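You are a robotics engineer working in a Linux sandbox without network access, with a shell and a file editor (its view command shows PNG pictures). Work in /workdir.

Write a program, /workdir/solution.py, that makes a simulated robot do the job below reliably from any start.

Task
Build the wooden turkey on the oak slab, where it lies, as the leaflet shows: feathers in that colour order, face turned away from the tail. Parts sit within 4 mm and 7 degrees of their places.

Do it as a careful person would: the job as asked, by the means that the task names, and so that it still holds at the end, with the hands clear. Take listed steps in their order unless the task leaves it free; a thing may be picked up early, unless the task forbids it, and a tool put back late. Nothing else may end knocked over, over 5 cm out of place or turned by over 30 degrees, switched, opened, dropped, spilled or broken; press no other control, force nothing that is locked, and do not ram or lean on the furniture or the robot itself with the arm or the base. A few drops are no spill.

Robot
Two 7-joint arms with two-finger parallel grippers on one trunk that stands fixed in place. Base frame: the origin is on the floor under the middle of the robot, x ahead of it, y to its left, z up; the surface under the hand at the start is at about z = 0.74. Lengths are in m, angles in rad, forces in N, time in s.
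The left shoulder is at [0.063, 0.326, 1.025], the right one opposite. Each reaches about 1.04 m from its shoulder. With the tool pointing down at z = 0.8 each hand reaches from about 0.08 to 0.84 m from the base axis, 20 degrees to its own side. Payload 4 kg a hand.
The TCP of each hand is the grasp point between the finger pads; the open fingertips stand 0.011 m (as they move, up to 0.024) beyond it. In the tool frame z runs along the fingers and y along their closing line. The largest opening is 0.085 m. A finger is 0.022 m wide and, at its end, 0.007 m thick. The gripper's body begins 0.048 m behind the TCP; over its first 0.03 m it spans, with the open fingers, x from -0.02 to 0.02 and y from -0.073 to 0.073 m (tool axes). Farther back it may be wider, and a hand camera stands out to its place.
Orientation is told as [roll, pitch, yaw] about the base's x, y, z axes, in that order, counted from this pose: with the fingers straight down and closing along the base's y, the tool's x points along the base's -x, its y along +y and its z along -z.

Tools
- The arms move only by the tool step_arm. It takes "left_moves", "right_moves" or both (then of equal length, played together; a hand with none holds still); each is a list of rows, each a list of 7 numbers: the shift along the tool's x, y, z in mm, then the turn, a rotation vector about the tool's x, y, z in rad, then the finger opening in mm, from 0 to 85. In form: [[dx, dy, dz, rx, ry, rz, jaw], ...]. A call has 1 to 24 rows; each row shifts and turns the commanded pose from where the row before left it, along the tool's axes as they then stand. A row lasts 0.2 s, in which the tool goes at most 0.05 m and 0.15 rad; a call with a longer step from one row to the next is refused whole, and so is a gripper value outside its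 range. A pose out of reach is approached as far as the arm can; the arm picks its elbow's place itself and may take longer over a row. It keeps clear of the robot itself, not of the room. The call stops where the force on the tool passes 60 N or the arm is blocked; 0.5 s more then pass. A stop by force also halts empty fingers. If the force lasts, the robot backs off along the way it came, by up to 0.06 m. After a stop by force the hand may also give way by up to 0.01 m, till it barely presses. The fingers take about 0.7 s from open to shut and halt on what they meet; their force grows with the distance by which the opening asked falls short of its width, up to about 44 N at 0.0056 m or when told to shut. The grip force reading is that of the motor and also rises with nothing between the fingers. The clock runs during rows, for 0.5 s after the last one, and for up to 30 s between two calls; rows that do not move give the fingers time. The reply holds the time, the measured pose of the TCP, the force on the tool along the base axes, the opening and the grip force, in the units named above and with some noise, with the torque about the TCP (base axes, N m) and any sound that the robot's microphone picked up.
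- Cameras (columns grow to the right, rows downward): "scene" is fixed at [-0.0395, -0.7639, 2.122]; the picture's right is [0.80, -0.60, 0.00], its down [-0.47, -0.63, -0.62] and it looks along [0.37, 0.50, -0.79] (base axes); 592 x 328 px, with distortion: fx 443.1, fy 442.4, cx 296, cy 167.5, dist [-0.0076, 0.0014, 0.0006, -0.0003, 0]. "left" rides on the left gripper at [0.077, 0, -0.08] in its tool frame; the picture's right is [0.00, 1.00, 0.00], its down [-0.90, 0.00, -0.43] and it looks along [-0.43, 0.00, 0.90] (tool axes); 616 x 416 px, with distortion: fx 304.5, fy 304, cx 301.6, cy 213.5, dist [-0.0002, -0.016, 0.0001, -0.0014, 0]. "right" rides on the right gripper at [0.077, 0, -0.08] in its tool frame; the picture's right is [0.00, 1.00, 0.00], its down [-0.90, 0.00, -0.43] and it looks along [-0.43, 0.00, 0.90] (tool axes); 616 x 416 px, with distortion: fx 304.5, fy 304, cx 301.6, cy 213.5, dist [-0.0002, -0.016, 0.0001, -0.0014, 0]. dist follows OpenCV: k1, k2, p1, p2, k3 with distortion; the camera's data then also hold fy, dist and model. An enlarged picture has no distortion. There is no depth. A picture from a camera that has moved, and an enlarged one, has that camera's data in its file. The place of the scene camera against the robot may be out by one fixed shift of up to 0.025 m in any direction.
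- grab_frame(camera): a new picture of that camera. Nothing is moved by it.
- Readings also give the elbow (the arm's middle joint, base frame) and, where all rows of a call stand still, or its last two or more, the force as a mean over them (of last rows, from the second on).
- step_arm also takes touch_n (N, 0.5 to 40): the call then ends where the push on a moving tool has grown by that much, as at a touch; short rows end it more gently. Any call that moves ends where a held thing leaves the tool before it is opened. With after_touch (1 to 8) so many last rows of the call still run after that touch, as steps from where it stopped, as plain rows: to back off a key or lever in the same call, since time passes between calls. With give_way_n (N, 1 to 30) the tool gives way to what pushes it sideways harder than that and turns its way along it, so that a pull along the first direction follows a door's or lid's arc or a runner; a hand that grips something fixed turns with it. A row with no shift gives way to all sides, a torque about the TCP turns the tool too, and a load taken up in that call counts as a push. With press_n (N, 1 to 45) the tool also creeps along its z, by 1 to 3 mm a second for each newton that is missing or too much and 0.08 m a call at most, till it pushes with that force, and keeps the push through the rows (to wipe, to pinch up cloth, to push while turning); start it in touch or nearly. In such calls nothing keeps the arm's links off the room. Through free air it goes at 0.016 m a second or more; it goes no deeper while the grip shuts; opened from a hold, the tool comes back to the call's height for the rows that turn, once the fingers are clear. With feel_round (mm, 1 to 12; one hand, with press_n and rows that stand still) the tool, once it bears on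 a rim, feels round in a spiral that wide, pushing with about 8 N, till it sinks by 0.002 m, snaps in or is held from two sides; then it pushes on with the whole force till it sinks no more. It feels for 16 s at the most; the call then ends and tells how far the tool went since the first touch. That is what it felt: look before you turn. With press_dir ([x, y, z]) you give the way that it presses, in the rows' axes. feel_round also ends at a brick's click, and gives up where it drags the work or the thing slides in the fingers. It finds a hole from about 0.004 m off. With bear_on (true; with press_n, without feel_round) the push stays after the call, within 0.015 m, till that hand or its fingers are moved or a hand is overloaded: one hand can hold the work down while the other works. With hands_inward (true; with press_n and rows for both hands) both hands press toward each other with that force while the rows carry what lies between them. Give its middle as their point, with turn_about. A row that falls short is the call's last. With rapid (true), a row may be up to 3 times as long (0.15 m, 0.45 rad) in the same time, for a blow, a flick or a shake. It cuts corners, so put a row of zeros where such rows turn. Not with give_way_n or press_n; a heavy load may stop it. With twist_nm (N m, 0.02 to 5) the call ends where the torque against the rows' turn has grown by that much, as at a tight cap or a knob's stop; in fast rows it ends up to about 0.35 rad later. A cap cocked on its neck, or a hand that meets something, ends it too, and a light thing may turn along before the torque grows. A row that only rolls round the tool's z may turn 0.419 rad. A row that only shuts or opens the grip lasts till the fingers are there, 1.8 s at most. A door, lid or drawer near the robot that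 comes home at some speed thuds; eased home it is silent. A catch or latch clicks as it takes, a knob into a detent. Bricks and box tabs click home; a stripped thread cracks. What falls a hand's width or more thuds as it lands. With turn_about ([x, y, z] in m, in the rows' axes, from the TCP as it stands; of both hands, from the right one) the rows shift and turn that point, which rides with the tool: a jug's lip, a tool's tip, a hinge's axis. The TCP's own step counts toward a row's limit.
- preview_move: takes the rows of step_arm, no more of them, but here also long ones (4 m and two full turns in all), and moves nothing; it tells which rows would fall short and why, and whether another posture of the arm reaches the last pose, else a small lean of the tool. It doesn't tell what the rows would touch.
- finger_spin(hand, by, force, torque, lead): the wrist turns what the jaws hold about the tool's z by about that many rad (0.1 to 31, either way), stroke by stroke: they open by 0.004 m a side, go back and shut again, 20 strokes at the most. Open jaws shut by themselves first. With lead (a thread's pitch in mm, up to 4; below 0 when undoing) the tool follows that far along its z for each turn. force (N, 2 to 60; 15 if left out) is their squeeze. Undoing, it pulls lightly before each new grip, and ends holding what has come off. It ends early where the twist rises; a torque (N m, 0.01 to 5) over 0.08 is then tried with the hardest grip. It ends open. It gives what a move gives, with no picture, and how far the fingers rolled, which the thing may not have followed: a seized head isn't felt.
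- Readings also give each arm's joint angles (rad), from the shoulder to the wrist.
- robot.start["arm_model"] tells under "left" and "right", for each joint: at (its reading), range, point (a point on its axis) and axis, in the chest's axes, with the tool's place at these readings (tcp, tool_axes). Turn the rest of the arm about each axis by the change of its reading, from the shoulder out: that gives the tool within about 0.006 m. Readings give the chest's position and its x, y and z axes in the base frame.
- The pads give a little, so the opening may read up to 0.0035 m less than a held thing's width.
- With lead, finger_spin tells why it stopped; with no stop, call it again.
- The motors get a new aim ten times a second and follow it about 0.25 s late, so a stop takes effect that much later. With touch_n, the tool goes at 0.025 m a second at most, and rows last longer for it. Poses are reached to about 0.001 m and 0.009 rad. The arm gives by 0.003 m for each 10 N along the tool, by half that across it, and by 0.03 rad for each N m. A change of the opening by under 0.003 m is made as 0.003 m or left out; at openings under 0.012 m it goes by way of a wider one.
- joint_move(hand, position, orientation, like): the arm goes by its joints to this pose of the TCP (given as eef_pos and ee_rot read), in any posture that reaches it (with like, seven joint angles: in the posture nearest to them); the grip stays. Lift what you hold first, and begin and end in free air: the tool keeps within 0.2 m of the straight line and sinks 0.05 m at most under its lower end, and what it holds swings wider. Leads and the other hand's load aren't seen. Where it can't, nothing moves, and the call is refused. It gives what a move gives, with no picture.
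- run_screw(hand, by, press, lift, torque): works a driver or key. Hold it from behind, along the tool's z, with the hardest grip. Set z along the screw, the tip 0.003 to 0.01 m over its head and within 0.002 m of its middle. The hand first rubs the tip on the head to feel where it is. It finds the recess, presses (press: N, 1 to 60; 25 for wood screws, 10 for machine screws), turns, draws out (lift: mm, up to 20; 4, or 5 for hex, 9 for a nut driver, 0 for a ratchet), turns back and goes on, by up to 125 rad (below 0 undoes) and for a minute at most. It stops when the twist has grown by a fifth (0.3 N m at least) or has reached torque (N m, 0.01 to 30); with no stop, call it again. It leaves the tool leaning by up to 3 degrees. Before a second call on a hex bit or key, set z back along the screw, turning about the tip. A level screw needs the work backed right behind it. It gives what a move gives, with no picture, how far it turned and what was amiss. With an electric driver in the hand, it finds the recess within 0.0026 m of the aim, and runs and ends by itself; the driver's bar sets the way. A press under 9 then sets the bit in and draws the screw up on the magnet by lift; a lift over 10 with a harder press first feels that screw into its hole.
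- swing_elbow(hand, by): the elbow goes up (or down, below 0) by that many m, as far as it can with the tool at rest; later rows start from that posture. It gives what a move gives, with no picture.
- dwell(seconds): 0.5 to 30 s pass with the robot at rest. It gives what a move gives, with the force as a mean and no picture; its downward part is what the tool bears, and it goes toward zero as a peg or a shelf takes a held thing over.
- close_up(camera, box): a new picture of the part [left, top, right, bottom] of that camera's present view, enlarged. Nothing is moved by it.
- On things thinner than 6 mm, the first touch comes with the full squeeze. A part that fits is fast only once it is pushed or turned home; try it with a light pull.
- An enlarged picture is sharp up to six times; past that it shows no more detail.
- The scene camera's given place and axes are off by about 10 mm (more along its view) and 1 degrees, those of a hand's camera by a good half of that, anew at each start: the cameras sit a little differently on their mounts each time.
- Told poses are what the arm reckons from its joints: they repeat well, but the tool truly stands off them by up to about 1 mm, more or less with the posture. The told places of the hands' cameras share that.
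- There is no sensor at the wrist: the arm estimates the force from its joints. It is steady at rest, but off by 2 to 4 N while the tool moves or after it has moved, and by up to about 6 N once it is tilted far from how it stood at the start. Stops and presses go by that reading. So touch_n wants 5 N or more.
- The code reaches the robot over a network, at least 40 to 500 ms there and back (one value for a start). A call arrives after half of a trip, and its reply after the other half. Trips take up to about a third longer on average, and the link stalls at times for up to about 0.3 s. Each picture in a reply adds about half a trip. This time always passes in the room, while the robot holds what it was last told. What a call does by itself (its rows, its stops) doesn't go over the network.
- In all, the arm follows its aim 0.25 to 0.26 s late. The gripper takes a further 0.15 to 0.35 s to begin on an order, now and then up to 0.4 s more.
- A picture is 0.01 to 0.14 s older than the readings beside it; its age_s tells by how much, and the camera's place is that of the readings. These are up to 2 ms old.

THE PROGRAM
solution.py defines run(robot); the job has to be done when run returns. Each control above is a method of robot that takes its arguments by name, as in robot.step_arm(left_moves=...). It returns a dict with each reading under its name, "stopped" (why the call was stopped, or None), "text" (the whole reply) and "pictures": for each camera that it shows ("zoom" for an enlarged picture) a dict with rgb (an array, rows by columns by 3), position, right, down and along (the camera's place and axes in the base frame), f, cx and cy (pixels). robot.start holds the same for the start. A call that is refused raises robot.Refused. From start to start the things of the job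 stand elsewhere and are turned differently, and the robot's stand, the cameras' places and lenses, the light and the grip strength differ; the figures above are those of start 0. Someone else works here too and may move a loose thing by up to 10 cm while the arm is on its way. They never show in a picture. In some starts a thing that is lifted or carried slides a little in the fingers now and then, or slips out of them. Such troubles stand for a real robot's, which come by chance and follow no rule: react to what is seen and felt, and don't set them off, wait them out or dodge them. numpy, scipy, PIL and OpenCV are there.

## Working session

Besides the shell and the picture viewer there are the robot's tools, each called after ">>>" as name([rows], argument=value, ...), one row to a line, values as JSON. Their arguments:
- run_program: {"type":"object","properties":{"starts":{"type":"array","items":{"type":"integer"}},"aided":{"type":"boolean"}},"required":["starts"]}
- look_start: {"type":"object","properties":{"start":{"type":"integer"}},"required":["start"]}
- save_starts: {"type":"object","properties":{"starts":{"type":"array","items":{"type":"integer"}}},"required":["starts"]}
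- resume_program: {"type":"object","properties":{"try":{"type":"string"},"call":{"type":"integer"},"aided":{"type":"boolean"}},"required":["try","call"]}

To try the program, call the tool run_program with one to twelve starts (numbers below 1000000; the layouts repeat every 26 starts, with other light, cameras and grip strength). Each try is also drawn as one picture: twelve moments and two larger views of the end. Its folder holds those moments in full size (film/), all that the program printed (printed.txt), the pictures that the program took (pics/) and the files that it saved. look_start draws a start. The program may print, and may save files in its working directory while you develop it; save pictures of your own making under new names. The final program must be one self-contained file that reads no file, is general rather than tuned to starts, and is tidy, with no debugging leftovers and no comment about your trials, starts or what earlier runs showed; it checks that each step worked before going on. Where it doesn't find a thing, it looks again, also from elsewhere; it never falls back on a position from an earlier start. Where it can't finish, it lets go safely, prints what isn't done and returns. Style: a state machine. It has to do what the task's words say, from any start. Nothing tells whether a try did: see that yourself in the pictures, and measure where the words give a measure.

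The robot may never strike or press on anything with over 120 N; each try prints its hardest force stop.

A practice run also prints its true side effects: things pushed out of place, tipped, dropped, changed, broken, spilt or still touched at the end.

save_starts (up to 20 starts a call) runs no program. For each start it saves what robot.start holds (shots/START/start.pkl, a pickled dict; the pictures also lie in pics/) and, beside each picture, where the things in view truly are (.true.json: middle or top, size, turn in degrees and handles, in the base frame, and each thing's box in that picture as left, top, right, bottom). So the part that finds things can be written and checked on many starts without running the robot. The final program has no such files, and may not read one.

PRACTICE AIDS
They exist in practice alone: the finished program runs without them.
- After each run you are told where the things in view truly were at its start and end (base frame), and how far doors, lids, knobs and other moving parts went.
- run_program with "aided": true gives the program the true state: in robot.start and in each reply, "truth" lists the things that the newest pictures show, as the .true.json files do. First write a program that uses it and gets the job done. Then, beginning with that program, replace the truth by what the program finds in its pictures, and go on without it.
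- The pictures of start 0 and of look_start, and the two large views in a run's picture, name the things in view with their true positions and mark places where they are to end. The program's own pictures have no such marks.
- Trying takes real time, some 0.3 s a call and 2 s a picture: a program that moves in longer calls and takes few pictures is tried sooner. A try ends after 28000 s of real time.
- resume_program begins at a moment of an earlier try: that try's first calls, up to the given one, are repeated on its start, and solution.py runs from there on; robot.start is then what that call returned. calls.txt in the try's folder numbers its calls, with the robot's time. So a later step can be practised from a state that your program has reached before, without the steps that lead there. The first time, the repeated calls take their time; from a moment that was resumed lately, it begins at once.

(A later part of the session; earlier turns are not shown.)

```bash
cd /workdir && cat src/50_world.py src/60_rig.py
```

```text
# ---------------------------------------------------------------- the world and the planner

FAR = 20 * MM
STANDOFF = 55
APPROACH = 22
HAND_OVER_COST = 25
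DETOURS = grid((0, -90), (0, 60, 140, 220), (0, 70))[1:]
MEETING_PLACES = [(0.41, 0.0, 0.92), (0.44, 0.0, 0.99)]
MEETING_TURNS = pose(Rotation.random(900, random_state=1).as_matrix())


class Trouble(Exception):
    """A step could not be done as planned."""


class Part(Thing):
    """A part of the turkey. Its seat is its finished pose in the axes of its host."""

    def __init__(self, name, kind, colour, host, entry):
        super().__init__(kind.shape, np.eye(4))
        self.name, self.kind, self.colour, self.host = name, kind, colour, host
        self.seat = entry @ shift(z=-kind.travel)
        self.known = self.seated = False

    @property
    def goal(self):
        return self.host.pose @ self.seat

    def misfit(self):
        """How far the part's foot is from its finished place, and by what angle the part is turned from it."""
        foot = shift(z=self.kind.travel / 2)
        return gap(self.kind.alike(self.pose, self.goal) @ foot, self.goal @ foot)

    def judge(self, known):
        """Notes whether the part has been seen and, if so, whether it sits in its place."""
        off, tilt = self.misfit()
        self.known, self.seated = known, known and off < 3.5 * MM and tilt < 6.5 * DEG


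def parts_in_order(slab, colours):
    """The parts in the order of the leaflet's steps."""
    tail, body = Part("tail", TAIL, "tail", slab, TAIL_MORTISE), Part("body", BODY, "body", slab, BODY_MORTISE)
    head = Part("head", HEAD, "head", body, HEAD_SLOT)
    return [tail, *(Part(f"{c} feather", FEATHER, c, tail, s) for c, s in zip(colours, FEATHER_SLOTS)), body,
            Part("pumpkin", PUMPKIN, "pumpkin", slab, SLAB_PEG),
            *(Part("wing", WING, "wing", body, s) for s in WING_SLOTS), head, Part("hat", HAT, "hat", head, HEAD_PEG)]


@dataclass
class Way:
    """One use of a grasp: the tool's poses on a short straight path, and the postures there."""
    arm: Arm
    grasp: Grasp
    path: np.ndarray
    joints: np.ndarray
    opening: float
    cost: float


@dataclass
class Meeting:
    """A hand-over: the giver's way in and out, and the taker's."""
    give: Way
    take: Way


def tightness(room):
    """The cost of having so little room."""
    return np.where(room < 1 * MM, np.inf, 12 * np.maximum(1 - room / (8 * MM), 0) ** 2)


def backed(tools, *distances):
    """For each tool pose, the poses at the given distances (mm) behind it."""
    return tools[..., None, :, :] @ np.array([shift(z=-d) for d in distances])


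def hand_room(tools, opening, things, bulky=()):
    """How near a hand comes to the things; the bulky ones count only for its rear."""
    model = hand(opening)
    front = distance(apply(tools, model.front), things, FAR + 2 * MM) - model.margins
    rear = distance(apply(tools, model.rear), [*things, *bulky], FAR + 6 * MM) - 6 * MM
    return np.minimum(np.minimum(front.min(-1), rear.min(-1)), FAR)


def link_room(arm, joints, things):
    """How near an arm's two long links come to the things at each of the postures."""
    points, share = arm.chain.forward(joints)[1], np.linspace(0, 1, 7)[:, None]
    links = np.hstack([points[:, [i]] * (1 - share) + points[:, [i + 2]] * share for i in (1, 3)])
    return distance(links, things, 0.2).min(1) - LINK_RADIUS - 15 * MM


def takers(held, grasps, turns):
    """The grasps, each in all its turns, that a second hand can come to while one holds the part.

    Gives for each the turned grasp, the grasp itself and the cost of its tightness.
    """
    out, giver = [], [Thing(hand(held.width).shape, held.tool)]
    for width in {grasp.width for grasp in grasps}:
        options = [(turn @ grasp.tool, grasp) for grasp in grasps if grasp.width == width
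                   for turn in thin_out(turns, 8) if held.tool[:3, 2] @ (turn @ grasp.tool)[:3, 2] < 0.3]
        if options:
            rooms = hand_room(backed(np.array([tool for tool, _ in options]), 0, 20), width + 20, giver).min(1)
            out += [(Grasp(tool, width, grasp.cost), grasp, tightness(room - 3 * MM) + 2 * held.tool[:3, 2] @ tool[:3, 2])
                    for (tool, grasp), room in zip(options, rooms) if room > 4 * MM]
    return out


def lets_go(held, taken):
    """Whether the giving hand can open and back off from the taking one."""
    return hand_room(backed(held.tool, 0, 20), held.width + 14, [Thing(hand(taken.width).shape, taken.tool)]).min() > 4 * MM


def pinches(part, things):
    """Grasps from above, across a lying part's length, in which the pads meet it at opposite places."""
    points, found = apply(part.pose, part.shape.fine_skin) - part.centre, {}
    for yaw, tilt, lean in product(range(0, 180, 15), (-40, -20, 0, 20, 40), (-14, 0, 14)):
        turn = pose(at=part.centre) @ spin(EZ, yaw) @ pose(TOOL_DOWN) @ spin(EY, tilt) @ spin(EX, lean)
        if abs(turn[:3, 1] @ part.pose[:3, 2]) > 0.42:
            continue
        local = np.float32(points @ turn[:3, :3] / MM)
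        x, y, z = local.T
        places = grid(np.arange(x.min(), x.max(), 5), np.arange(z.min() + 4, min(z.max(), z.min() + 36), 2))
        aside, beyond = np.abs(x - np.float32(places[:, :1])), z - np.float32(places[:, 1:])
        sure, maybe = (aside < 9) & (beyond < -2), (aside < 13) & (beyond < 2)
        ends, touches, wedge, slight = [], [], 0, 0
        for side in (-1, 1):
            heights = np.where(sure, side * y, -99)
            top = heights.max(1)
            wedge = wedge + np.where(maybe, side * y, -99).max(1) - top
            touching = np.float32(heights > top[:, None] - 0.7)
            touches.append(touching @ local[:, ::2] / touching.sum(1, keepdims=True))
            ends.append(side * top)
            slight = slight + 8 / touching.sum(1)
        width, middle = ends[1] - ends[0], (ends[0] + ends[1]) / 2
        skew = np.arctan2(np.linalg.norm(touches[0] - touches[1], axis=1), width) / DEG
        depth = places[:, 1] - np.maximum(touches[0], touches[1])[:, 1]
        cost = 3 + (skew / 12) ** 2 + wedge + slight + 0.4 * np.maximum(8 - depth, 0) + np.abs(places[:, 0]) / 25
        good = np.nonzero((width > 5) & (width < WIDEST - 10) & (skew < 22) & (wedge < 2.2))[0]
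        if not len(good):
            continue
        tips = np.c_[places[good, 0], middle[good], places[good, 1]][:, None] + grid((-11, 0, 11), [0], [0])
        tips = np.hstack([tips + np.outer(side * (width[good] / 2 + out), EY)[:, None]
                          for side in (-1, 1) for out in (0, 6, 13)])
        for i, total in zip(good, cost[good] + tightness(distance(apply(turn, tips * MM), things, FAR).min(1))):
            tool = inv(part.pose) @ turn @ shift(places[i, 0], middle[i], places[i, 1] - fingertip(width[i]))
            key = (yaw // 30, tilt, round(places[i, 0] / 10))
            if total < found.get(key, (np.inf,))[0]:
                found[key] = (total, tool, round(width[i]), cost[i])
    best = sorted(found.values(), key=lambda item: item[0])[:80]
    return [Grasp(tool @ roll, width, cost) for _, tool, width, cost in best for roll in FLIP]


def detours(arm, ends, tools, dice):
    """Sets of postures by which a route may go round things: over and behind its ends, then anywhere near."""
    vias = []
    for end, tool in zip(ends, tools):
        moved = np.array([shift(x, 0, z) @ tool @ shift(z=-back) for x, z, back in DETOURS])
        joints, cost = arm.chain.follow(moved[:, None], end)
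        vias.append(joints[np.isfinite(cost), 0])
    yield np.vstack(vias)
    for scatter in (0.2, 0.45, 0.3, 0.6):
        shares = np.clip(dice.uniform(-0.3, 1.3, (30, 1)), 0, 1)
        joints = ends[0] + shares * (ends[1] - ends[0]) + dice.normal(0, scatter, (30, 7)) * (1, 1, 0, 1, 1, 1, 1)
        yield np.clip(joints, arm.chain.limits[:, 0] + JOINT_SPARE, arm.chain.limits[:, 1] - JOINT_SPARE)


def lift_of(part):
    """The shift that takes a part clear: along its length if it stands or is in its place, else straight up."""
    axis = part.pose[:3, 2]
    stands = axis[2] > 0.96 or part.misfit()[0] < 25 * MM
    return pose(at=(axis if stands else EZ) * (part.kind.travel + 25) * MM)


class World:
    """Where everything is thought to be, and how the arms can move among it."""

    def __init__(self, start):
        self.left, self.right = self.arms = Arm(start, "left"), Arm(start, "right")
        self.left.other, self.right.other = self.right, self.left
        self.board = self.slab = self.leaflet = None
        self.parts = []
        self.mishaps, self.shunned, self.dice = [], [], np.random.default_rng(0)

    def things(self, *without):
        if self.board is None:
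            return [Thing(TRUNK, np.eye(4)), Thing(ROOM, pose(at=(0.6, -0.08, TABLE_TOP + 0.2)))]
        fixed = [Thing(TRUNK, np.eye(4)), Thing(ROOM, self.board.pose), Thing(STOPPERS, self.board.pose),
                 Thing(LEAFLET_STAND, self.leaflet.pose), self.board, self.slab]
        return [t for t in fixed + [p for p in self.parts if p.known] if t not in without]

    def seen(self, *without):
        """The things whose edges show in pictures."""
        return [t for t in [self.board, self.slab, Thing(STOPPERS, self.board.pose)]
                + [p for p in self.parts if p.known] if t not in without]

    def ground(self, points):
        """The points of the table, the board or the slab that lie under the given ones."""
        out = points.copy()
        out[:, 2] = self.board.pose[2, 3] - BOARD_THICKNESS
        for thing in (self.board, self.slab):
            top = thing.shape.solids[0]
            over = top.heights(apply(inv(thing.pose), points) * (1, 1, 0) + top.centre * EZ).max(1) < 0
            out[over, 2] = thing.pose[2, 3] + top.high[2]
        return out

    def clutter(self):
        return [] if self.board is None else [Thing(CLUTTER, self.board.pose)]

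    def room(self, arm, joints, things, tools=None, opening=None):
        """How near an arm and its load come to the things at each of the postures."""
        tools = arm.chain.forward(joints)[0] if tools is None else tools
        out = np.minimum(hand_room(tools, opening or arm.opening, things, self.clutter()),
                         link_room(arm, joints, things))
        if arm.load:
            out = np.minimum(out, distance(apply(tools @ arm.hold, arm.load.shape.skin), things, FAR).min(1))
        return out

    def unsure(self):
        """The space in which parts that have not been found may be standing."""
        found = self.board is None or (self.parts and all(part.known for part in self.parts))
        return [] if found else [Thing(LOW_SPACE, self.board.pose)]

    def obstacles(self, arm):
        return self.things(arm.load) + arm.other.things()

    def route(self, arm, goal, tool):
        """Postures that lead to the goal posture by straight joint moves, or None."""
        groups, ends = (self.things(arm.load), arm.other.things(), self.unsure()), np.array([arm.joints, goal])

        def rooms(joints):
            tools = arm.chain.forward(joints)[0]
            return tools[:, :3, 3], np.array([self.room(arm, joints, things, tools) for things in groups if things])

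        end_places, end_rooms = rooms(ends)
        if (end_rooms[:, 1] < np.minimum(end_rooms[:, 0], 0))[:2].any():
            return None

        def clear(joints):
            """Whether the postures keep their distance; near the ends they may be as close as these are."""
            places, room = rooms(joints)
            wanted = (end_rooms[:, None] + 0.25 * np.linalg.norm(places[:, None] - end_places, axis=2)).min(2)
            return (room >= np.minimum(wanted, 18 * MM) - 1.5 * MM).all(0)

        @lru_cache(maxsize=None)
        def free(a, b):
            joints = np.linspace(stops[a], stops[b], int(np.abs(stops[a] - stops[b]).max() / 0.035) + 2)
            return all(clear(joints[i::4]).all() for i in (1, 3, 2, 0) if i < len(joints))

        stops = ends
        if free(0, 1):
            return [goal]
        for more in detours(arm, ends, (arm.pose, tool), self.dice):
            stops = np.vstack([stops, more[clear(more)]]) if len(more) else stops
            times = travel_time(stops[:, None], stops) + 0.3
            for _ in range(400):
                before = dijkstra(times, indices=0, return_predecessors=True)[1]
                if before[1] < 0:
                    break
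                path = [1]
                while path[0]:
                    path.insert(0, before[path[0]])
                blocked = next((leg for leg in zip(path, path[1:]) if not free(*sorted(leg))), None)
                if blocked is None:
                    return list(stops[path[1:]])
                times[blocked] = times[blocked[::-1]] = 0
        return None

    def viewpoints(self, arm, groups, prefer, ranges=(0.25, 0.34), lowest=20, keep_clear=()):
        """Tool poses and postures, best first, from which an arm's camera sees each group of points.

        prefer gives a further cost from the tool poses, the lines of sight and the shares seen.
        """
        target = np.mean([points.mean(0) for points in groups], 0)
        sights = np.array([(spin(EZ, heading) @ spin(EY, dip))[:3, 0] for dip in range(lowest, 86, 13)
                           for heading in np.arange(0, 360, 18 / np.cos(dip * DEG))])
        eyes = np.vstack([target - reach * sights for reach in ranges])
        rolls = spin(EZ, np.arange(0, 360, 40)) @ spin(EX, -8) @ inv(arm.lens @ arm.mount.pose)
        tools = ((pose(at=eyes) @ facing(target - eyes))[:, None] @ rolls).reshape(-1, 4, 4)
        joints, cost = arm.chain.follow(tools[:, None], arm.joints)
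        eye = np.repeat(np.arange(len(eyes)), len(rolls))
        seen = apply(inv(arm.camera), target)
        if abs(seen[0]) < 0.6 * seen[2] and -0.45 * seen[2] < seen[1] < 0.1 * seen[2] < 0.1 * (max(ranges) + 0.1):
            eyes, eye = np.vstack([eyes, arm.camera[:3, 3]]), np.r_[eye, len(eyes)]
            tools, joints, cost = np.r_[tools, [arm.pose]], np.r_[joints, [[arm.joints]]], np.r_[cost, -2.5]
        keep = np.isfinite(cost)
        if not keep.any():
            return
        tools, joints, cost = tools[keep], joints[keep, 0], cost[keep]
        used, eye = np.unique(eye[keep], return_inverse=True)
        things = self.obstacles(arm)
        share = np.min([1 - hidden(eyes[used, None], thin_out(points, 40), things).mean(1) for points in groups], 0)
        share = (share / max(share.max(), 0.25))[eye]
        crossed = (arm.other.pose[1, 3] - tools[:, 1, 3]) * arm.sign + 0.05
        cost = cost + 40 * np.maximum(crossed, 0) + prefer(tools, unit(target - eyes[used])[eye], share)
        for place in self.shunned:
            cost += 6 * (np.linalg.norm(eyes[used] - place, axis=1) < 0.09)[eye]
        order = [i for i in np.argsort(cost) if share[i] > 0.2]
        for first in range(0, len(order), 12):
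            batch = order[first:first + 12]
< truncated lines 300-323 >
... grasp) for grasp, _ in options]
        cost += tightness(link_room(arm, joints.reshape(-1, 7), things).reshape(-1, 3).min(1))
        widths = np.array([grasp.width for grasp, _ in options])
        for width in set(widths[np.isfinite(cost)]):
            rows = np.nonzero(np.isfinite(cost) & (widths == width))[0]
            shut = hand_room(paths[rows, 1], width, things, self.clutter())
            rows, shut = rows[shut > 1 * MM], shut[shut > 1 * MM]
            if not len(rows):
                continue
            carried = np.stack([between(np.eye(4), outward, share) @ paths[rows, 1] for share in (0.3, 0.6, 1)], 1)
            shut = np.minimum(shut, hand_room(carried, width, things, self.clutter()).min(1))
            sweep = backed(paths[rows, 1], 0, 18, 36, STANDOFF)
            rooms = [np.minimum(shut, hand_room(sweep, width + extra, things, self.clutter()).min(1)) for extra in gaps]
            extra_cost = np.array([tightness(room) + 1.5 * i for i, room in enumerate(rooms)])
            ways += [Way(arm, options[row][0], paths[row], joints[row], width + gaps[best], cost[row] + added)
                     for row, best, added in zip(rows, extra_cost.argmin(0), extra_cost.min(0)) if np.isfinite(added)]
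        return sorted(ways, key=lambda way: way.cost)

    def picks(self, part):
        """The ways, best first, in which either arm can take a part from where it is."""
        grasps = part.kind.grasps + (pinches(part, self.things(part)) if part.pose[2, 2] < 0.96 else [])
        return sorted((way for arm in self.arms
                       for way in self.ways(arm, part, part.pose, grasps, lift_of(part), (24, 12, 7), False)),
                      key=lambda way: way.cost)

    def placings(self, arm, part, grasps):
        outward = pose(at=part.goal[:3, 2] * (part.kind.travel + APPROACH) * MM)
        return self.ways(arm, part, part.goal, grasps, outward, (14,), True)

    def meeting(self, part, hold, taken, then):
        """The best place for a hand-over, or None; then is the posture that the taker has to go on to."""
        giver, taker, grasp, things = hold.arm, hold.arm.other, hold.grasp, self.things(part)
        middle, opening = pose(at=-(grasp.tool[:3, 3] + taken.tool[:3, 3]) / 2), taken.width + 20
        places = np.concatenate([pose(at=at) @ MEETING_TURNS @ middle for at in MEETING_PLACES])
        gives, takes = backed(places @ grasp.tool, 0, STANDOFF), backed(places @ taken.tool, STANDOFF, 0)
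        give_joints, give_cost = giver.chain.follow(gives, hold.joints[-1])
        take_joints, take_cost = taker.chain.follow(takes, taker.joints)
        cost = give_cost + take_cost + (0 if then is None else travel_time(take_joints[:, 1], then))
        for i in np.argsort(cost)[:min(80, np.isfinite(cost).sum())]:
            links = giver.things(give_joints[i, 0], gives[i, 0], grasp.width)[1:]
            if min(hand_room(gives[i], grasp.width, things, self.clutter()).min(),
                   link_room(giver, give_joints[i], things).min(),
                   self.room(taker, take_joints[i], things + links, takes[i], opening).min()) > 15 * MM:
                return Meeting(Way(giver, grasp, gives[i], give_joints[i], grasp.width + 14, give_cost[i]),
                               Way(taker, taken, takes[i], take_joints[i], opening, take_cost[i]))
        return None

    def hand_overs(self, part, holds, ends):
        """Hand-overs, best first: to a grasp that can seat the part, then to one that leads to such a grasp."""
        kind, options = part.kind, []
        for hold in holds:
            last = ends[hold.arm.other]
            options += [(hold.cost + cost + last[grasp][0].cost + self.wariness(part, taken), hold, taken,
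                         last[grasp][0].joints[2]) for taken, grasp, cost in takers(hold.grasp, last, kind.turns)]
        yield from sorted(options, key=lambda option: option[0])[:60]
        options = [(hold.cost + cost + grasp.cost + self.wariness(part, taken) + 2 * HAND_OVER_COST, hold, taken, None)
                   for hold in holds for taken, grasp, cost in takers(hold.grasp, kind.grasps, kind.turns)]
        for cost, hold, taken, then in sorted(options, key=lambda option: option[0])[:400]:
            if any(tight < 6 and lets_go(taken, last) for last, _, tight in takers(taken, ends[hold.arm], kind.turns)):
                yield cost, hold, taken, then

    def plan(self, part, holds):
        """The cheapest way on from one of the holds: (hold, placing) or (hold, meeting)."""
        ends, direct, unlike_holds = {arm: {} for arm in self.arms}, (np.inf, None, None), {}
        for arm in self.arms:
            own = [hold for hold in holds if hold.arm is arm]
            for way in self.placings(arm, part, list(dict.fromkeys([hold.grasp for hold in own] + part.kind.grasps))):
                way.cost -= travel_time(arm.joints, way.joints[2])
                for hold in (hold for hold in own if hold.grasp is way.grasp):
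                    cost = hold.cost + way.cost + travel_time(hold.joints[-1], way.joints[2])
                    direct = (cost, hold, way) if cost < direct[0] else direct
                if way.grasp in part.kind.grasps:
                    ends[arm].setdefault(way.grasp, []).append(way)
        for hold in holds:
            place = np.round(np.r_[hold.grasp.tool[:3, 3] / (15 * MM), hold.grasp.tool[:3, 2] * 1.5])
            unlike_holds.setdefault((hold.arm, *place), hold)
        if holds and direct[0] > holds[0].cost + HAND_OVER_COST:
            for cost, hold, taken, then in self.hand_overs(part, list(unlike_holds.values())[:16], ends):
                if cost + HAND_OVER_COST > direct[0]:
                    break
                meeting = lets_go(hold.grasp, taken) and self.meeting(part, hold, taken, then)
                if meeting:
                    return hold, meeting
        if not direct[1]:
            raise Trouble(f"no way to bring the {part.name} to its place")
        return direct[1:]

# ---------------------------------------------------------------- driving the robot


def floats(values):
    return [float(v) for v in values]


class Rig:
    """Moves the arms and takes pictures, and keeps the world's record of the arms up to date."""

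    def __init__(self, robot, world):
        self.robot, self.world = robot, world
        self.told = {}

    def note(self, reply, mover, stopped):
        self.told.pop(mover, None)
        for arm in self.world.arms:
            arm.read(reply)
        if stopped:
            mover.aim = mover.pose
        for arm in self.world.arms:
            if arm.load:
                part = arm.load
                part.pose = arm.pose @ arm.hold
                if arm.opening < min(0.5 * arm.grasp.width, 4) or (arm is mover and "left the tool" in str(stopped)):
                    arm.load, part.known = None, False
                    raise Trouble(f"the {part.name} slipped out of the {arm.side} hand")

    def rows(self, arm, poses, **options):
        """Plays one row for each pose. Returns why the arm stopped short, or None."""
        for first in range(0, len(poses), 24):
            rows = []
            for target in poses[first:first + 24]:
                step = log6(inv(arm.aim) @ target)
                rows.append(floats([*step[:3] / MM, *step[3:], arm.jaw]))
                arm.aim = target
            reply = self.robot.step_arm(**{f"{arm.side}_moves": rows}, **options)
            stopped = reply["stopped"] or ("out of reach" if "short by" in reply["text"] else None)
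            self.note(reply, arm, stopped)
            if stopped:
                return stopped
        return None

    def glide(self, arm, poses, speed=1.0, **options):
        """Moves the tool through the poses, at a share of the greatest speed."""
        path = [arm.aim, *poses]
        marks = np.cumsum([0] + [max(np.divide(gap(a, b), (0.045, 0.135))) / speed + 1e-9
                                 for a, b in zip(path, path[1:])])
        strides = np.ones(int(marks[-1]) + 2)
        strides[[0, -1]] = 0.5
        places = np.interp(np.cumsum(strides) / strides.sum() * marks[-1], marks, np.arange(len(path)))
        legs = np.minimum(places.astype(int), len(path) - 2)
        return self.rows(arm, [between(path[i], path[i + 1], place - i) for i, place in zip(legs, places)], **options)

    def move(self, arm, poses, speed=1.0):
        """A glide that has to go through."""
        stopped = self.glide(arm, poses, speed)
        if stopped:
            raise Trouble(f"the {arm.side} arm stopped: {stopped}")
        if gap(arm.aim, arm.pose)[0] > 2.2 * MM:
            arm.aim = arm.pose

    def steer(self, arm, tool, speed=1.0):
        """Moves to a pose, aiming past it by as much as the joints now lag."""
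        lag = log6(inv(arm.pose) @ arm.aim)
        lag /= max(1, np.linalg.norm(lag[:3]) / (3 * MM), np.linalg.norm(lag[3:]) / (1.5 * DEG))
        stopped = self.glide(arm, [tool @ exp6(lag)], speed)
        if stopped:
            raise Trouble(f"the {arm.side} arm stopped: {stopped}")

    def grip(self, arm, opening):
        opening = float(np.clip(opening, 0, WIDEST))
        if opening != arm.jaw:
            arm.jaw = opening
            self.rows(arm, [arm.aim])

    def swing(self, arm, joints, tool, splits=2):
        """Goes to a posture by the joints, in halves if the robot will not do it at once."""
        try:
            reply = self.robot.joint_move(hand=arm.side, position=floats(tool[:3, 3]), like=floats(joints),
                                          orientation=floats(Rotation.from_matrix(tool[:3, :3] @ TOOL_DOWN)
                                                             .as_euler("xyz")))
        except self.robot.Refused as refusal:
            if not splits:
                raise Trouble(f"the {arm.side} arm refused a move: {refusal}") from refusal
            middle = (arm.joints + joints) / 2
            self.swing(arm, middle, arm.chain.forward(middle[None])[0][0], splits - 1)
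            return self.swing(arm, joints, tool, splits - 1)
        arm.aim = tool
        self.note(reply, arm, reply["stopped"])
        if reply["stopped"]:
            raise Trouble(f"the {arm.side} arm stopped: {reply['stopped']}")

    def go_along(self, arm, stops, tool):
        """Follows a route with rows where these keep the planned postures, else by the joints."""
        joints = np.vstack([np.linspace(a, b, int(np.abs(b - a).max() / 0.1) + 2)[1:]
                            for a, b in zip([arm.joints, *stops], stops)])
        bends = np.r_[arm.joints[5], joints[:, 5]]
        if abs(arm.joints[2]) < 0.7 and arm.joints[1] > -0.3 and (bends.min() > 0.3 or bends.max() < -0.3):
            tools = arm.chain.forward(np.vstack([arm.joints, joints]))[0]
            slips = [(true - reckoned)[:3, 3] for true, reckoned in ((arm.aim, tools[0]), (tool, tools[-1]))]
            tools[:, :3, 3] += np.linspace(*slips, len(tools))
            stopped = self.glide(arm, [*tools[1:-1], tool])
            if stopped and stopped != "out of reach":
                raise Trouble(f"the {arm.side} arm stopped: {stopped}")
            return
        for stop in stops[:-1]:
            self.swing(arm, stop, arm.chain.forward(stop[None])[0][0])
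        self.swing(arm, stops[-1], tool)

    def travel(self, arm, joints, tool):
        """Goes to a pose in the given posture, round whatever is in the way."""
        if gap(arm.pose, tool)[0] < 0.5 * MM and np.abs(arm.joints - joints).max() < 0.01:
            return
        stops = self.world.route(arm, joints, tool)
        if stops is None:
            self.park(arm.other)
            stops = self.world.route(arm, joints, tool)
        if stops is None:
            raise Trouble(f"no free way for the {arm.side} arm")
        self.go_along(arm, stops, tool)
        spare = np.minimum(arm.joints - arm.chain.limits[:, 0], arm.chain.limits[:, 1] - arm.joints)
        if gap(arm.pose, tool)[0] > 5 * MM or np.abs(arm.joints - joints).max() > 0.6 or spare.min() < 0.08:
            stops = self.world.route(arm, joints, tool) or [joints]
            for stop in stops[:-1]:
                self.swing(arm, stop, arm.chain.forward(stop[None])[0][0])
            self.swing(arm, joints, tool)

    def park(self, arm, insist=True):
        """Takes an arm out of the way, to its own side."""
        tools = np.array([pose(TOOL_DOWN, (0.4, arm.sign * y, 1.03)) @ spin(EZ, roll)
                          for y in (0.42, 0.55) for roll in range(0, 360, 30)])
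        joints, cost = arm.chain.follow(tools[:, None], arm.joints)
        for i in np.argsort(cost)[:3]:
            stops = self.world.route(arm, joints[i, 0], tools[i])
            if stops is not None:
                return self.go_along(arm, stops, tools[i]) if stops else None
        if not insist:
            raise Trouble("the arms cannot get out of each other's way")
        self.park(arm.other, False)
        return self.park(arm, False)

    def keep_side(self, arm, point, distance):
        """Parks an arm unless its hand is that far to its own side of a point."""
        if (arm.pose[1, 3] - point[1]) * arm.sign < distance and arm.pose[1, 3] * arm.sign < 0.4:
            self.park(arm)

    def make_room(self, way):
        """Parks the other arm if it stands in the way."""
        arm = way.arm
        self.keep_side(arm.other, way.path[1, :3, 3], -0.02)
        if self.world.room(arm, way.joints, arm.other.things(), way.path, way.opening).min() < 15 * MM:
            self.park(arm.other)

    def view(self, arm, picture):
        told = self.told.setdefault(arm, Frame(camera_pose(picture), doubt(1, 0.1)))
        return View(picture, told, arm.mount, [Thing(hand(arm.opening).jaws, arm.pose), *arm.other.things()], arm.blue)

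    def snap(self, arm):
        return self.view(arm, self.robot.grab_frame(camera=arm.side)["pictures"][arm.side])

    def zoom(self, arm, target, radius):
        """An enlarged picture of the ball round a point."""
        lens, size = arm.picture, np.array(arm.picture["rgb"].shape[1::-1])
        seen = apply(inv(arm.camera), target)
        half = size / size[1] * np.clip(radius * lens["f"] / np.linalg.norm(seen), size[1] / 12, size[1] / 2)
        middle = np.clip(seen[:2] / max(seen[2], 0.01) * lens["f"] + (lens["cx"], lens["cy"]), half, size - half)
        window = [int(v) for v in np.r_[middle - half, middle + half]]
        return self.view(arm, self.robot.close_up(camera=arm.side, box=window)["pictures"]["zoom"])

    def take_viewpoint(self, arm, groups, prefer, **options):
        """Brings an arm's camera to the best viewpoint that it can get to; False if there is none."""
        for _, (tool, joints, _) in zip(range(5), self.world.viewpoints(arm, groups, prefer, **options)):
            if self.world.route(arm, joints, tool) is not None:
                self.travel(arm, joints, tool)
                return True
        return False
```

```bash
cd /workdir && cat src/20_kit.py; cat src/70_find.py
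```

```text
# ---------------------------------------------------------------- the gripper and the kit
# Sizes are in mm. A part's origin is the tip of its tenon (or the mouth of its hole), with z
# along its length and x across its thickness. The board's origin lies under the slab's middle.

WIDEST = 85


def fingertip(opening):
    """How far the fingertips stand beyond the TCP."""
    return np.sqrt(57.15 ** 2 - (opening / 2 - 4.9) ** 2) - 32


class Hand:
    """The gripper's shape at one opening, and points on it with the room that each should keep."""

    def __init__(self, opening):
        half, tip = opening / 2, fingertip(opening)
        out, back = np.interp(opening, (5, 36, 85), (64, 68, 71)), np.interp(opening, (5, 36, 85), (65, 73, 90))
        pad = [(half, tip), (half + 6.5, tip), (half + 6.5, tip - 37.5), (half, tip - 37.5)]
        backing = [(half + 6, tip - 6), (half + 11, tip - 6), (half + 13, tip - 12), (half + 13, tip - 40),
                   (half + 6, tip - 40)]
        knuckle = [(half + 2, tip - 38), (half + 13, tip - 37), (half + 28, tip - 43), (half + 33, tip - 52),
                   (half + 2, tip - 52)]
        outer = [(half + 14, tip - 44), (half + 26, tip - 46), (out - 2, 8 - back), (out, -back - 6), (30, -104),
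                 (20, -90)]
        inner = np.vstack([ring(6.5, count=8) + joint for joint in ((12.7, -76.5), (half + 7.8, tip - 44.5))])

        def pair(width, outline):
            return [prism(width, [(side * y, z) for y, z in outline]) for side in (-1, 1)]

        front = pair(22, pad) + pair(16, backing)
        middle = pair(28, knuckle) + pair(29, outer) + pair(39, inner) + [plate(40, [(22, -48), (43, -80), (38, -100)])]
        rear = [turned([(38, -90), (38, -170), (46, -180), (46, -355)], count=12), box((-56, -30), 34, (-122, -83)),
                box((62, 101), 28, (-117, -80)), box((35, 82), 92, (-174, -128)), box((35, 82), 20, (-135, -105))]
        self.jaws, self.shape = Shape(front + middle), Shape(front + middle + rear)
        skins = [Shape(solids).skin for solids in (front, middle, rear)]
        self.front, self.rear = np.vstack(skins[:2]), skins[2]
        self.margins = np.repeat([0, 1.5 * MM], [len(skin) for skin in skins[:2]])


@lru_cache(maxsize=None)
def hand_at(opening):
    return Hand(opening)


def hand(opening):
    return hand_at(min(int(round(opening)), WIDEST))


@dataclass(eq=False)
class Grasp:
    tool: np.ndarray
    width: float
    cost: float


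def grasps_round(closing, point, width, depths, cost=0.0, lean=0, angles=range(-165, 181, 15)):
    """Grasps from all round a closing line through point, the fingertips going depths beyond it."""
    above = pose(np.column_stack([np.cross(EZ, closing), closing, -EZ]))
    last = shift(z=-16) @ spin(EX, lean) @ shift(z=16 - fingertip(width))
    return [Grasp(shift(*point) @ spin(closing, angle) @ above @ shift(z=depth) @ last,
                  width, cost + abs(angle) / 90 + 0.3 * i)
            for angle in angles for i, depth in enumerate(depths)]


def on_rim(turn):
    """Grasps on a chord of the body's disc, which is wider than the hand opens; turn is round its axis."""
    about = shift(z=53) @ spin(EX, turn) @ shift(z=-53)
    grasps = (grasps_round(EY, (-9, 0, 64), 83, (0,), 0, angles=[0])
              + grasps_round(EY, (0, 0, 75), 83, (10,), 3, angles=(-90, 90)))
    return [Grasp(about @ g.tool, g.width, g.cost + abs(turn) / 45) for g in grasps]


FLIP = spin(EZ, [0, 180])
ALL_ROUND = spin(EZ, np.arange(0, 360, 15))


@dataclass(eq=False)
class Kind:
    """What is known of one sort of part.

    travel is how deep it goes into its host, and turns are the turns that leave it the same.
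    """
    shape: Shape
    travel: float
    turns: np.ndarray
    all_grasps: list

    @cached_property
    def grasps(self):
        """The grasps in which only the pads touch the part."""
        part = [Thing(self.shape, np.eye(4))]
        return [g for g in self.all_grasps
                if distance(apply(g.tool, hand(g.width + 4).front), part, 5 * MM).min() > 0.5 * MM]

    def alike(self, where, to):
        """Of the poses that leave a part just as it is at where, the one that is turned most like to."""
        turn = (inv(where) @ to)[:3, :3]
        step = 360 / len(self.turns) if len(self.turns) < 3 else 0.01
        angle = np.arctan2(turn[1, 0] - turn[0, 1], turn[0, 0] + turn[1, 1]) / DEG
        return where @ spin(EZ, step * np.round(angle / step))

    def lying(self, ups):
        """The distinct turns of the part in which one of the given directions in it points up."""
        kept = np.zeros((0, 3))
        for up in ups:
            if not (kept @ (self.turns[:, :3, :3] @ up).T > np.cos(13 * DEG)).any():
                kept = np.vstack([kept, up])
        return (spin(EZ, np.arange(0, 360, 12))[:, None] @ inv(facing(kept))).reshape(-1, 4, 4)

    @cached_property
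    def resting(self):
        return self.lying([EZ, *self.shape.rests])

    @cached_property
    def leaning(self):
        return self.lying(all_ways(110))


def slot(centre, radius, degrees, length):
    """The frame of the mouth of a slot in the rim of a disc."""
    return shift(z=centre) @ spin(EX, -degrees) @ shift(z=np.sqrt(radius ** 2 - length ** 2 / 4))


def vein(start, end):
    return on_faces(6, [(-0.8, start), (-0.8, end), (0.8, end), (0.8, start)])


TAIL_MORTISE, BODY_MORTISE, SLAB_PEG = shift(40, 0, 32), shift(-22, 0, 32), shift(-28, -74, 46)
FEATHER_SLOTS = [slot(56.7, 60, 20 * i, 10.8) for i in range(-3, 4)]
WING_SLOTS = [slot(53, 43, side * 65, 10.8) for side in (-1, 1)]
HEAD_SLOT, HEAD_PEG = slot(53, 43, 0, 16.8), shift(z=85.6)

TAIL = Kind(
    Shape([plate(20, arc(60, 56.7, 90, 18) + [(45, 17)]), box(14, 60, (0, 17))],
          [mouth(s, 6.8, 10.8) for s in FEATHER_SLOTS]),
    17, FLIP,
    [g for lean in (0, -2, 2, -4, 4) for g in grasps_round(EX, (0, 0, 56.7), 20, (-28,), 2 * abs(lean), lean)]
    + grasps_round(EY, (0, 0, 3), 60, (8,), 4))
FEATHER = Kind(
    Shape([plate(6, [(5, 36), (10.3, 50), (13.9, 60), (16.1, 68), (17.5, 75), (18, 82), (17.5, 89), (15.4, 96),
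                     (12.1, 102), (8.3, 107), (0, 112)]), box(6, 10, (0, 36))], vein(29, 100)),
    19, FLIP,
    grasps_round(EX, (0, 0, 82), 6, (16, 4)) + grasps_round(EX, (0, 0, 48), 6, (10,), 1.5)
    + grasps_round(EX, (0, 0, 95), 6, (8,), 1) + grasps_round(EY, (0, 0, 82), 36, (12, 1.5), 3)
    + grasps_round(EY, (0, 0, 16), 10, (1.5,), 4))
WING = Kind(
    Shape([plate(6, [(5, 22), (10.5, 27), (14.2, 32), (16.7, 38), (17.8, 44), (17.8, 50), (16.8, 56), (14.9, 62),
                     (12.3, 68), (8.8, 74), (4.2, 79), (0, 82)]), box(6, 10, (0, 22))], vein(29, 69)),
    18.5, FLIP,
    grasps_round(EX, (0, 0, 52), 6, (14, 3)) + grasps_round(EX, (0, 0, 66), 6, (6,), 1)
    + grasps_round(EX, (0, 0, 24), 6, (9,), 1.5) + grasps_round(EY, (0, 0, 47), 36, (12, 1.5), 3)
    + grasps_round(EY, (0, 0, 9), 10, (1.5,), 4))
BODY = Kind(
    Shape([plate(36, arc(43, 53, 146.85, 24)), box(20, 26, (0, 17))],
          [mouth(HEAD_SLOT, 6.8, 16.8)] + [mouth(s, 6.8, 10.8) for s in WING_SLOTS]
          + on_faces(36, ring(23.7) + (0, 46.2))),
    17, FLIP,
    grasps_round(EX, (0, 0, 53), 36, (-4, -18)) + grasps_round(EY, (0, 0, 4), 26, (9,), 3)
    + [g for turn in range(-45, 46, 15) for g in on_rim(turn)])
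HEAD = Kind(
    Shape([plate(16, arc(20.6, 55.4, 150, 15)[3:]), plate(16, [(9, 20), (10.4, 37.6), (10.4, 40)]), box(6, 16, (0, 20)),
           turned([(4, 73.3), (4, 84.6), (3, 85.6)], count=16),
           Solid([(-8, -6, 55.2), (-8, 6, 55.2), (-8, 0, 46.5), (-21.5, 0, 49)]),
           turned([(1.5, 28), (4.1, 33), (1.3, 49)], (-10.9, -5.4), 10)],
          [([(-8, y + side * 8, z + 61.4) for y, z in ring(5, count=12)], -EX) for side in (-1, 1)]),
    18.5, FLIP[:1],
    [Grasp(turn @ g.tool, g.width, g.cost) for turn in FLIP for g in
     grasps_round(EX, (0, 0, 65), 16, (8,)) + grasps_round(EY, (0, 0, 55.4), 41, (11, 5), 1.5)
     + grasps_round(EY, (0, 0, 22), 20, (8, 2), 3)
     + grasps_round(EX, (0, 0, 8), 6, (7,), 3)])
HAT = Kind(
    Shape([turned([(21, 0), (21, 3.8)], count=32), turned([(14.3, 3.8), (12.4, 27.5)], count=32)]),
    12, ALL_ROUND, grasps_round(EY, (0, 0, 18), 28, (10, 6)))
PUMPKIN = Kind(
    Shape([turned([(12.6, 0), (17.7, 5), (19.7, 15), (16.8, 25), (14.8, 28)]),
           turned([(3.4, 28), (3, 40)], count=12)]),
    13.4, ALL_ROUND, grasps_round(EY, (0, 0, 16), 40, (10, 5)))

# The blocks on the board: middle and size. Parts stand in them at the given places.
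BLOCKS = [(-50, -310, 28, 50, 16), (-50, -190, 50, 70, 18), (55, -267.5, 28, 115, 16), (160, -260, 40, 120, 18),
          (-55, 230, 28, 160, 16), (65, 260, 28, 220, 16)]
TAIL_RACK = shift(160, -260, 1)
WING_RACK = [shift(55, -300), shift(55, -235)]
FEATHER_RACK = [shift(-55, y) for y in (170, 230, 290)] + [shift(65, y) for y in (170, 230, 290, 350)]
BOARD = Shape([box((-105, 195), 760, (-8, 0))]
              + [box((x - a / 2, x + a / 2), (y - b / 2, y + b / 2), (0, h)) for x, y, a, b, h in BLOCKS],
              [mouth(shift(-50, -310, 16), 6.8, 16.8), mouth(shift(-50, -190, 18), 20.8, 26.8)], 4)
STOPPERS = Shape([turned([(12, 0), (12, 16)], at, 8) for at in product((-63, 63), (-84, 84))])
SLAB = Shape([Solid([(x, y, z) for x, y in ring(85, 115, 48) for z in (0, 32)]),
              turned([(4, 32), (4, 45), (3, 46)], SLAB_PEG[:2, 3] / MM, 16)],
             [mouth(TAIL_MORTISE, 14.8, 60.8), mouth(BODY_MORTISE, 20.8, 26.8)], 2)
BOARD_AND_SLAB = Shape(BOARD.solids + SLAB.solids, BOARD.marks + SLAB.marks, 4)
LEAFLET = Shape([box((0, 0.5), 427, 304)],
                [([(0, -203, z), (0, 203, z)], -EX) for z in (120, 31.5, -56.5, -144)]
                + [([(0, y, 120), (0, y, -56.5 if abs(y) == 101.5 else -144)], -EX)
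                   for y in (-203, -101.5, 0, 101.5, 203)], 6)
PRINTED_FEATHERS = np.array([(0, -79.4, 70.4), (0, -72.3, 79.7), (0, -62.9, 86.3), (0, -51.9, 89.6), (0, -41.5, 88.5),
                             (0, -32.7, 84.7), (0, -24.4, 76.4)]) * MM
LEAFLET_PLACE = shift(310, -10, 124) @ spin(EY, 30)
LEAFLET_STAND = Shape([Solid([(x, y, z) for y in (-216, 216) for x, z in ((-3, -153), (-3, 155), (140, -70))])])
ROOM = Shape([box((-1000, 600), 3000, (-300, -8)), box((430, 800), 3000, (-8, 1200)),
              box((230, 430), 3000, (500, 1200)), box((-1000, 430), (775, 1200), (-8, 1200))])
CLUTTER = Shape([box((-400, 430), sides, (-8, 95)) for sides in ((-1500, -460), (460, 1500))])
LOW_SPACE = Shape([box(1200, 2000, (-8, 120))])
TRUNK = Shape([box((-300, 80), 240, (700, 1900))])
TABLE_TOP, BOARD_THICKNESS = 0.74, 8 * MM

# Colours as (log red/green, log green/blue, log brightness), less those of the blue board.
COLOURS = {"red": (1.12, 0.34, -0.49), "orange": (0.79, 0.92, -0.3), "yellow": (0.43, 1.27, -0.05),
           "green": (-0.05, 0.82, -0.48), "tail": (0.56, 0.71, -0.12), "body": (0.54, 0.45, -0.22),
           "wing": (0.62, 0.58, -0.61), "head": (0.52, 0.66, 0.05), "hat": (0.23, 0.14, -1.13),
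           "pumpkin": (0.8, 1.1, 0.06)}
FEATHER_COLOURS = ("red", "red", "orange", "orange", "yellow", "yellow", "green")
TABLE_COLOUR, PAPER_COLOUR = (0.36, 0.46, 0.32), (0.22, 0.27, 0.3)


# ---------------------------------------------------------------- finding things

BOARD_CELL = 8 * MM
PATCH_PIXEL = 1.25 * MM
EDGE_BINS = 8
PART_SPREAD = (0.17, 0.2, 0.5)


def likeness(colours, wanted, spread=(0.13, 0.15, 0.55)):
    return np.exp(-0.5 * (((colours - wanted) / spread) ** 2).sum(-1))


def bluest_place(views):
    """The board's rough pose from where the table looks blue, or None."""
    level = TABLE_TOP + BOARD_THICKNESS
    xs, ys = np.arange(-0.3, 1.5, BOARD_CELL), np.arange(-0.9, 0.9, BOARD_CELL)
    cells = np.stack(np.meshgrid(xs, ys, [level]), -1).reshape(-1, 3)
    near = (np.abs(cells[:, :2] - (0.6, 0)) < (0.35, 0.8)).all(1)
    votes = np.zeros(len(cells))
    for view in views:
        seen = np.nonzero(near)[0]
        seen = seen[view.shows(cells[seen], ())]
        if len(seen) > 300:
            colours = view.colours_at(cells[seen])
            warmth = colours[:, :2].sum(1)
            table = np.median(colours[warmth > np.percentile(warmth, 55)], axis=0)
            votes[seen] += likeness(colours, table - TABLE_COLOUR) - likeness(colours, table)
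    votes = np.clip(votes, -1, 1).reshape(len(ys), len(xs)).astype(np.float32)
    reach = np.arange(-56, 57) * BOARD_CELL
    grid = np.stack(np.meshgrid(reach, reach, [-1 * MM]), -1).reshape(-1, 3)
    best = (0.0, None)
    for yaw in range(0, 360, 3):
        points = apply(spin(EZ, -yaw), grid)
        off = BOARD.solids[0].heights(points).max(1)
        wood = distance(points + 5 * MM * EZ, [Thing(BOARD, np.eye(4)), Thing(SLAB, np.eye(4))], 2 * MM) < 0
        pattern = np.where((off < 0) & ~wood, 1.0, -1.0 * (off < 40 * MM)).reshape(len(reach), -1)
        score = cv2.filter2D(votes, -1, (pattern / np.abs(pattern).sum()).astype(np.float32))
        row, column = np.unravel_index(score.argmax(), score.shape)
        if score[row, column] > best[0]:
            best = (score[row, column], pose(at=(xs[column], ys[row], level)) @ spin(EZ, yaw))
    return best[1] if best[0] > 0.25 else None


def gradients(image):
    return [cv2.Sobel(image, -1, *order, scale=1 / 8) for order in ((1, 0), (0, 1))]


def hue(colour):
    """The angle of a colour round the white of paper."""
    return np.arctan2(colour[..., 1] - PAPER_COLOUR[1], colour[..., 0] - PAPER_COLOUR[0])


def name_feathers(colours):
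    """Shares the feathers' colour names out among seven measured colours."""
    named = hue(np.array([COLOURS[name] for name in FEATHER_COLOURS]))
    return [FEATHER_COLOURS[i] for i in linear_sum_assignment((hue(np.array(colours))[:, None] - named) ** 2)[1]]


def fits_colour(views, part, others, rivals=()):
    """False if the pictures show another colour than the part's, or one more like that of a rival."""
    tints = [view.tint(apply(part.pose, part.shape.core), others) for view in views]
    tints = [tint for tint in tints if tint is not None]
    if not tints:
        return True
    tint = np.mean(tints, axis=0)
    nearest = min([part, *rivals], key=lambda other: abs(hue(np.array(COLOURS[other.colour])) - hue(tint)))
    return nearest is part and likeness(tint, COLOURS[part.colour], PART_SPREAD) > 0.004


class Evidence:
    """What a picture shows that the known things do not account for."""

    def __init__(self, view, world, *without):
        self.view, self.world = view, world
        self.mask = view.explained(world.seen(*without), [Thing(LEAFLET_STAND, world.leaflet.pose)])

    def spots(self):
        """Places on the table, the board or the slab with unexplained edges over them."""
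        change = np.linalg.norm(np.dstack(gradients(self.view.image)), axis=2)
        edges = (change > 2.4 * EDGE_CONTRAST) & (cv2.dilate(self.mask, np.ones((5, 5))) == 0)
        xs, ys = np.arange(-300, 420, 4), np.arange(-660, 660, 4)
        cells = self.world.ground(apply(self.world.board.pose, grid(xs, ys, [0]) * MM))
        pixels = self.view.project(cells + 12 * MM * EZ).reshape(len(xs), len(ys), 2)
        density = sample(cv2.blur(edges.astype(np.float32), (5, 5)), pixels) * self.view.inside(pixels)
        density = cv2.GaussianBlur(density, (0, 0), 4)
        return cells[((density == cv2.dilate(density, np.ones((9, 9)))) & (density > 0.025)).ravel()]

    def layers(self, spot, radius, colour):
        """For a patch round a spot: how much it speaks for an edge in each direction, and for a colour.

        Also gives the map from points onto the patch.
        """
        view = self.view
        scale = apply(inv(view.camera), spot)[2] / view.focal[0] / PATCH_PIXEL
        size = 2 * int(radius / PATCH_PIXEL)
        origin = size / 2 - scale * view.project(spot)

        def cut(image, **border):
            return cv2.warpAffine(image, np.c_[scale * np.eye(2), origin], (size, size), **border)

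        image = cv2.GaussianBlur(view.image, (0, 0), 0.4 / scale) if scale < 0.8 else view.image
        dx, dy = gradients(cut(image, borderMode=cv2.BORDER_REPLICATE))
        unseen = cv2.dilate(cut(self.mask, borderValue=1), np.ones((3, 3))) > 0
        angles = np.arange(EDGE_BINS) * np.pi / EDGE_BINS
        change = np.array([np.linalg.norm(np.cos(a) * dy - np.sin(a) * dx, axis=2) for a in angles])
        most = change.max(0) + 1e-6
        edges = (change / most) ** 6 * most ** 3 / (most ** 3 + (1.6 * EDGE_CONTRAST) ** 3) * ~unseen
        edges = [cv2.blur(cv2.dilate(layer, np.ones((3, 3))), (3, 3)) for layer in edges]
        edges = [np.maximum(layer, 0.3 * unseen) - 0.15 - 0.6 * cv2.blur(layer, (17, 17)) for layer in edges]
        tinted = 0.3 * (likeness(cut(view.colours), COLOURS[colour], PART_SPREAD) - 0.4)
        return np.array([*edges, tinted], np.float32), lambda points: scale * view.project(points) + origin


def edge_bins(pixels, ahead):
    way = ahead - pixels
    return np.round(np.arctan2(way[..., 1], way[..., 0]) / np.pi * EDGE_BINS).astype(int) % EDGE_BINS


def slides(views, world, part, tool):
    """The likeliest poses to which a held part has slid and turned between the pads."""
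    shifts = pose(at=grid(range(-26, 27, 2), [0], range(-14, 31, 2)) * MM)
    angles = np.arange(-45, 46, 3)
    poses = tool @ shifts @ spin(EY, angles)[:, None] @ inv(tool) @ part.pose
    scores = np.zeros(poses.shape[:2]) - np.abs(angles)[:, None] / 90
    for view in views:
        layers, onto = Evidence(view, world, part).layers(part.centre, 2 * part.shape.radius + 40 * MM, part.colour)
        for score, row in zip(scores, poses):
            edges = part.shape.outline(apply(inv(row[len(row) // 2]), view.camera[:3, 3]))[::2]
            rim, ahead = onto(apply(row, edges[:, :3])), onto(apply(row, edges[:, :3] + MM * edges[:, 3:6]))
            x, y = np.moveaxis(np.clip(np.round(rim).astype(int), 0, layers.shape[1] - 1), -1, 0)
            score += layers[edge_bins(rim, ahead), y, x].sum(1) / np.sqrt(len(edges))
    return [poses[i, scores[i].argmax()] for i in np.argsort(-scores.max(1))[:5]]


def search(evidence, part, turns, spot, heights, reach=28 * MM):
    """Scores and rough poses, best first, of a part that lies near a spot in one of the turns."""
    shape = part.shape
    poses = turns @ pose(at=-shape.centre)
    poses = pose(at=spot - np.outer(apply(poses, shape.corners)[..., 2].min(1), EZ)) @ poses
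    steps = np.arange(-reach, reach + MM, 2 * PATCH_PIXEL)
    offsets = grid(steps, steps, np.array(heights) * MM)
    pictures = []
    for item in evidence:
        layers, onto = item.layers(spot, 3 * shape.radius + 2 * reach + 25 * MM, part.colour)
        moves = np.round((onto(spot + offsets) - onto(spot)) / 2).astype(int)
        windows = np.lib.stride_tricks.sliding_window_view(layers, 2 * np.ptp(moves, axis=0)[::-1] + 1, (1, 2))
        sights = (apply(inv(poses), item.view.camera[None, :3, 3])[:, 0] - shape.centre) @ SIGHTS.T
        pictures.append((windows[..., ::2, ::2], onto, moves.min(0), (moves - moves.min(0)).T, sights.argmax(1)))
    scores = np.zeros(len(poses))
    for i, where in enumerate(poses):
        total = 0
        for windows, onto, low, (column, row), sights in pictures:
            rows = shape.sketches[sights[i]]
            rim, ahead, inner = onto(apply(where, np.stack([rows[:, :3], rows[:, :3] + MM * rows[:, 3:6],
                                                            0.4 * shape.centre + 0.6 * rows[:, :3]])))
            bins = edge_bins(rim, ahead)
            x, y = np.clip(np.round(np.r_[rim, inner]).astype(int) + 2 * low, 0, np.array(windows.shape[2:0:-1]) - 1).T
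            sums = windows[np.r_[bins, np.full(len(bins), EDGE_BINS)], y, x].sum(0)
            total = total + sums[row, column] / np.sqrt(len(rows))
        scores[i] = total.max() / len(pictures)
        where[:3, 3] += offsets[total.argmax()]
    order = np.argsort(-scores)
    return scores[order], poses[order]


def best_fit(views, shape, guesses, others, spread):
    """Fits a shape from each of the guesses. Gives the best fit's pose and the share of it that is borne out."""
    best = (-np.inf, guesses[0], 0.0)
    for guess in guesses:
        for view in views:
            view.told.pose = view.told.guess
        thing = Thing(shape, guess, spread)
        refine(views, [thing], others, (3, 2.2, 1.5, 1, 0.6))
        share, count = support(views, thing, others, 0.6)
        merit = (share - 0.45) * np.sqrt(count)
        buried = np.mean(distance(apply(thing.pose, shape.core), others, MM) < -MM)
        if merit > best[0] and count > 1.2 * len(shape.sketches[0]) and buried < 0.25:
            best = (merit, thing.pose, share)
    return best[1:]


def identify(views, world, part, spot, hunches):
    """The pose of a part that lies near a spot, and how well the pictures bear it out."""
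    evidence, others = [Evidence(view, world) for view in views], world.seen()
    spread = doubt(4, 10, pose(at=part.shape.centre))
    guesses = search(evidence, part, part.kind.resting, spot, range(-9, 20, 3))[1][:5]
    where, share = best_fit(views, part.shape, [*guesses, *hunches], others, spread)
    if share < 0.8:
        guesses = search(evidence, part, part.kind.leaning, spot, range(-40, 25, 4))[1][:12]
        where, share = best_fit(views, part.shape, [where, *guesses], others, spread)
    return where, share
```

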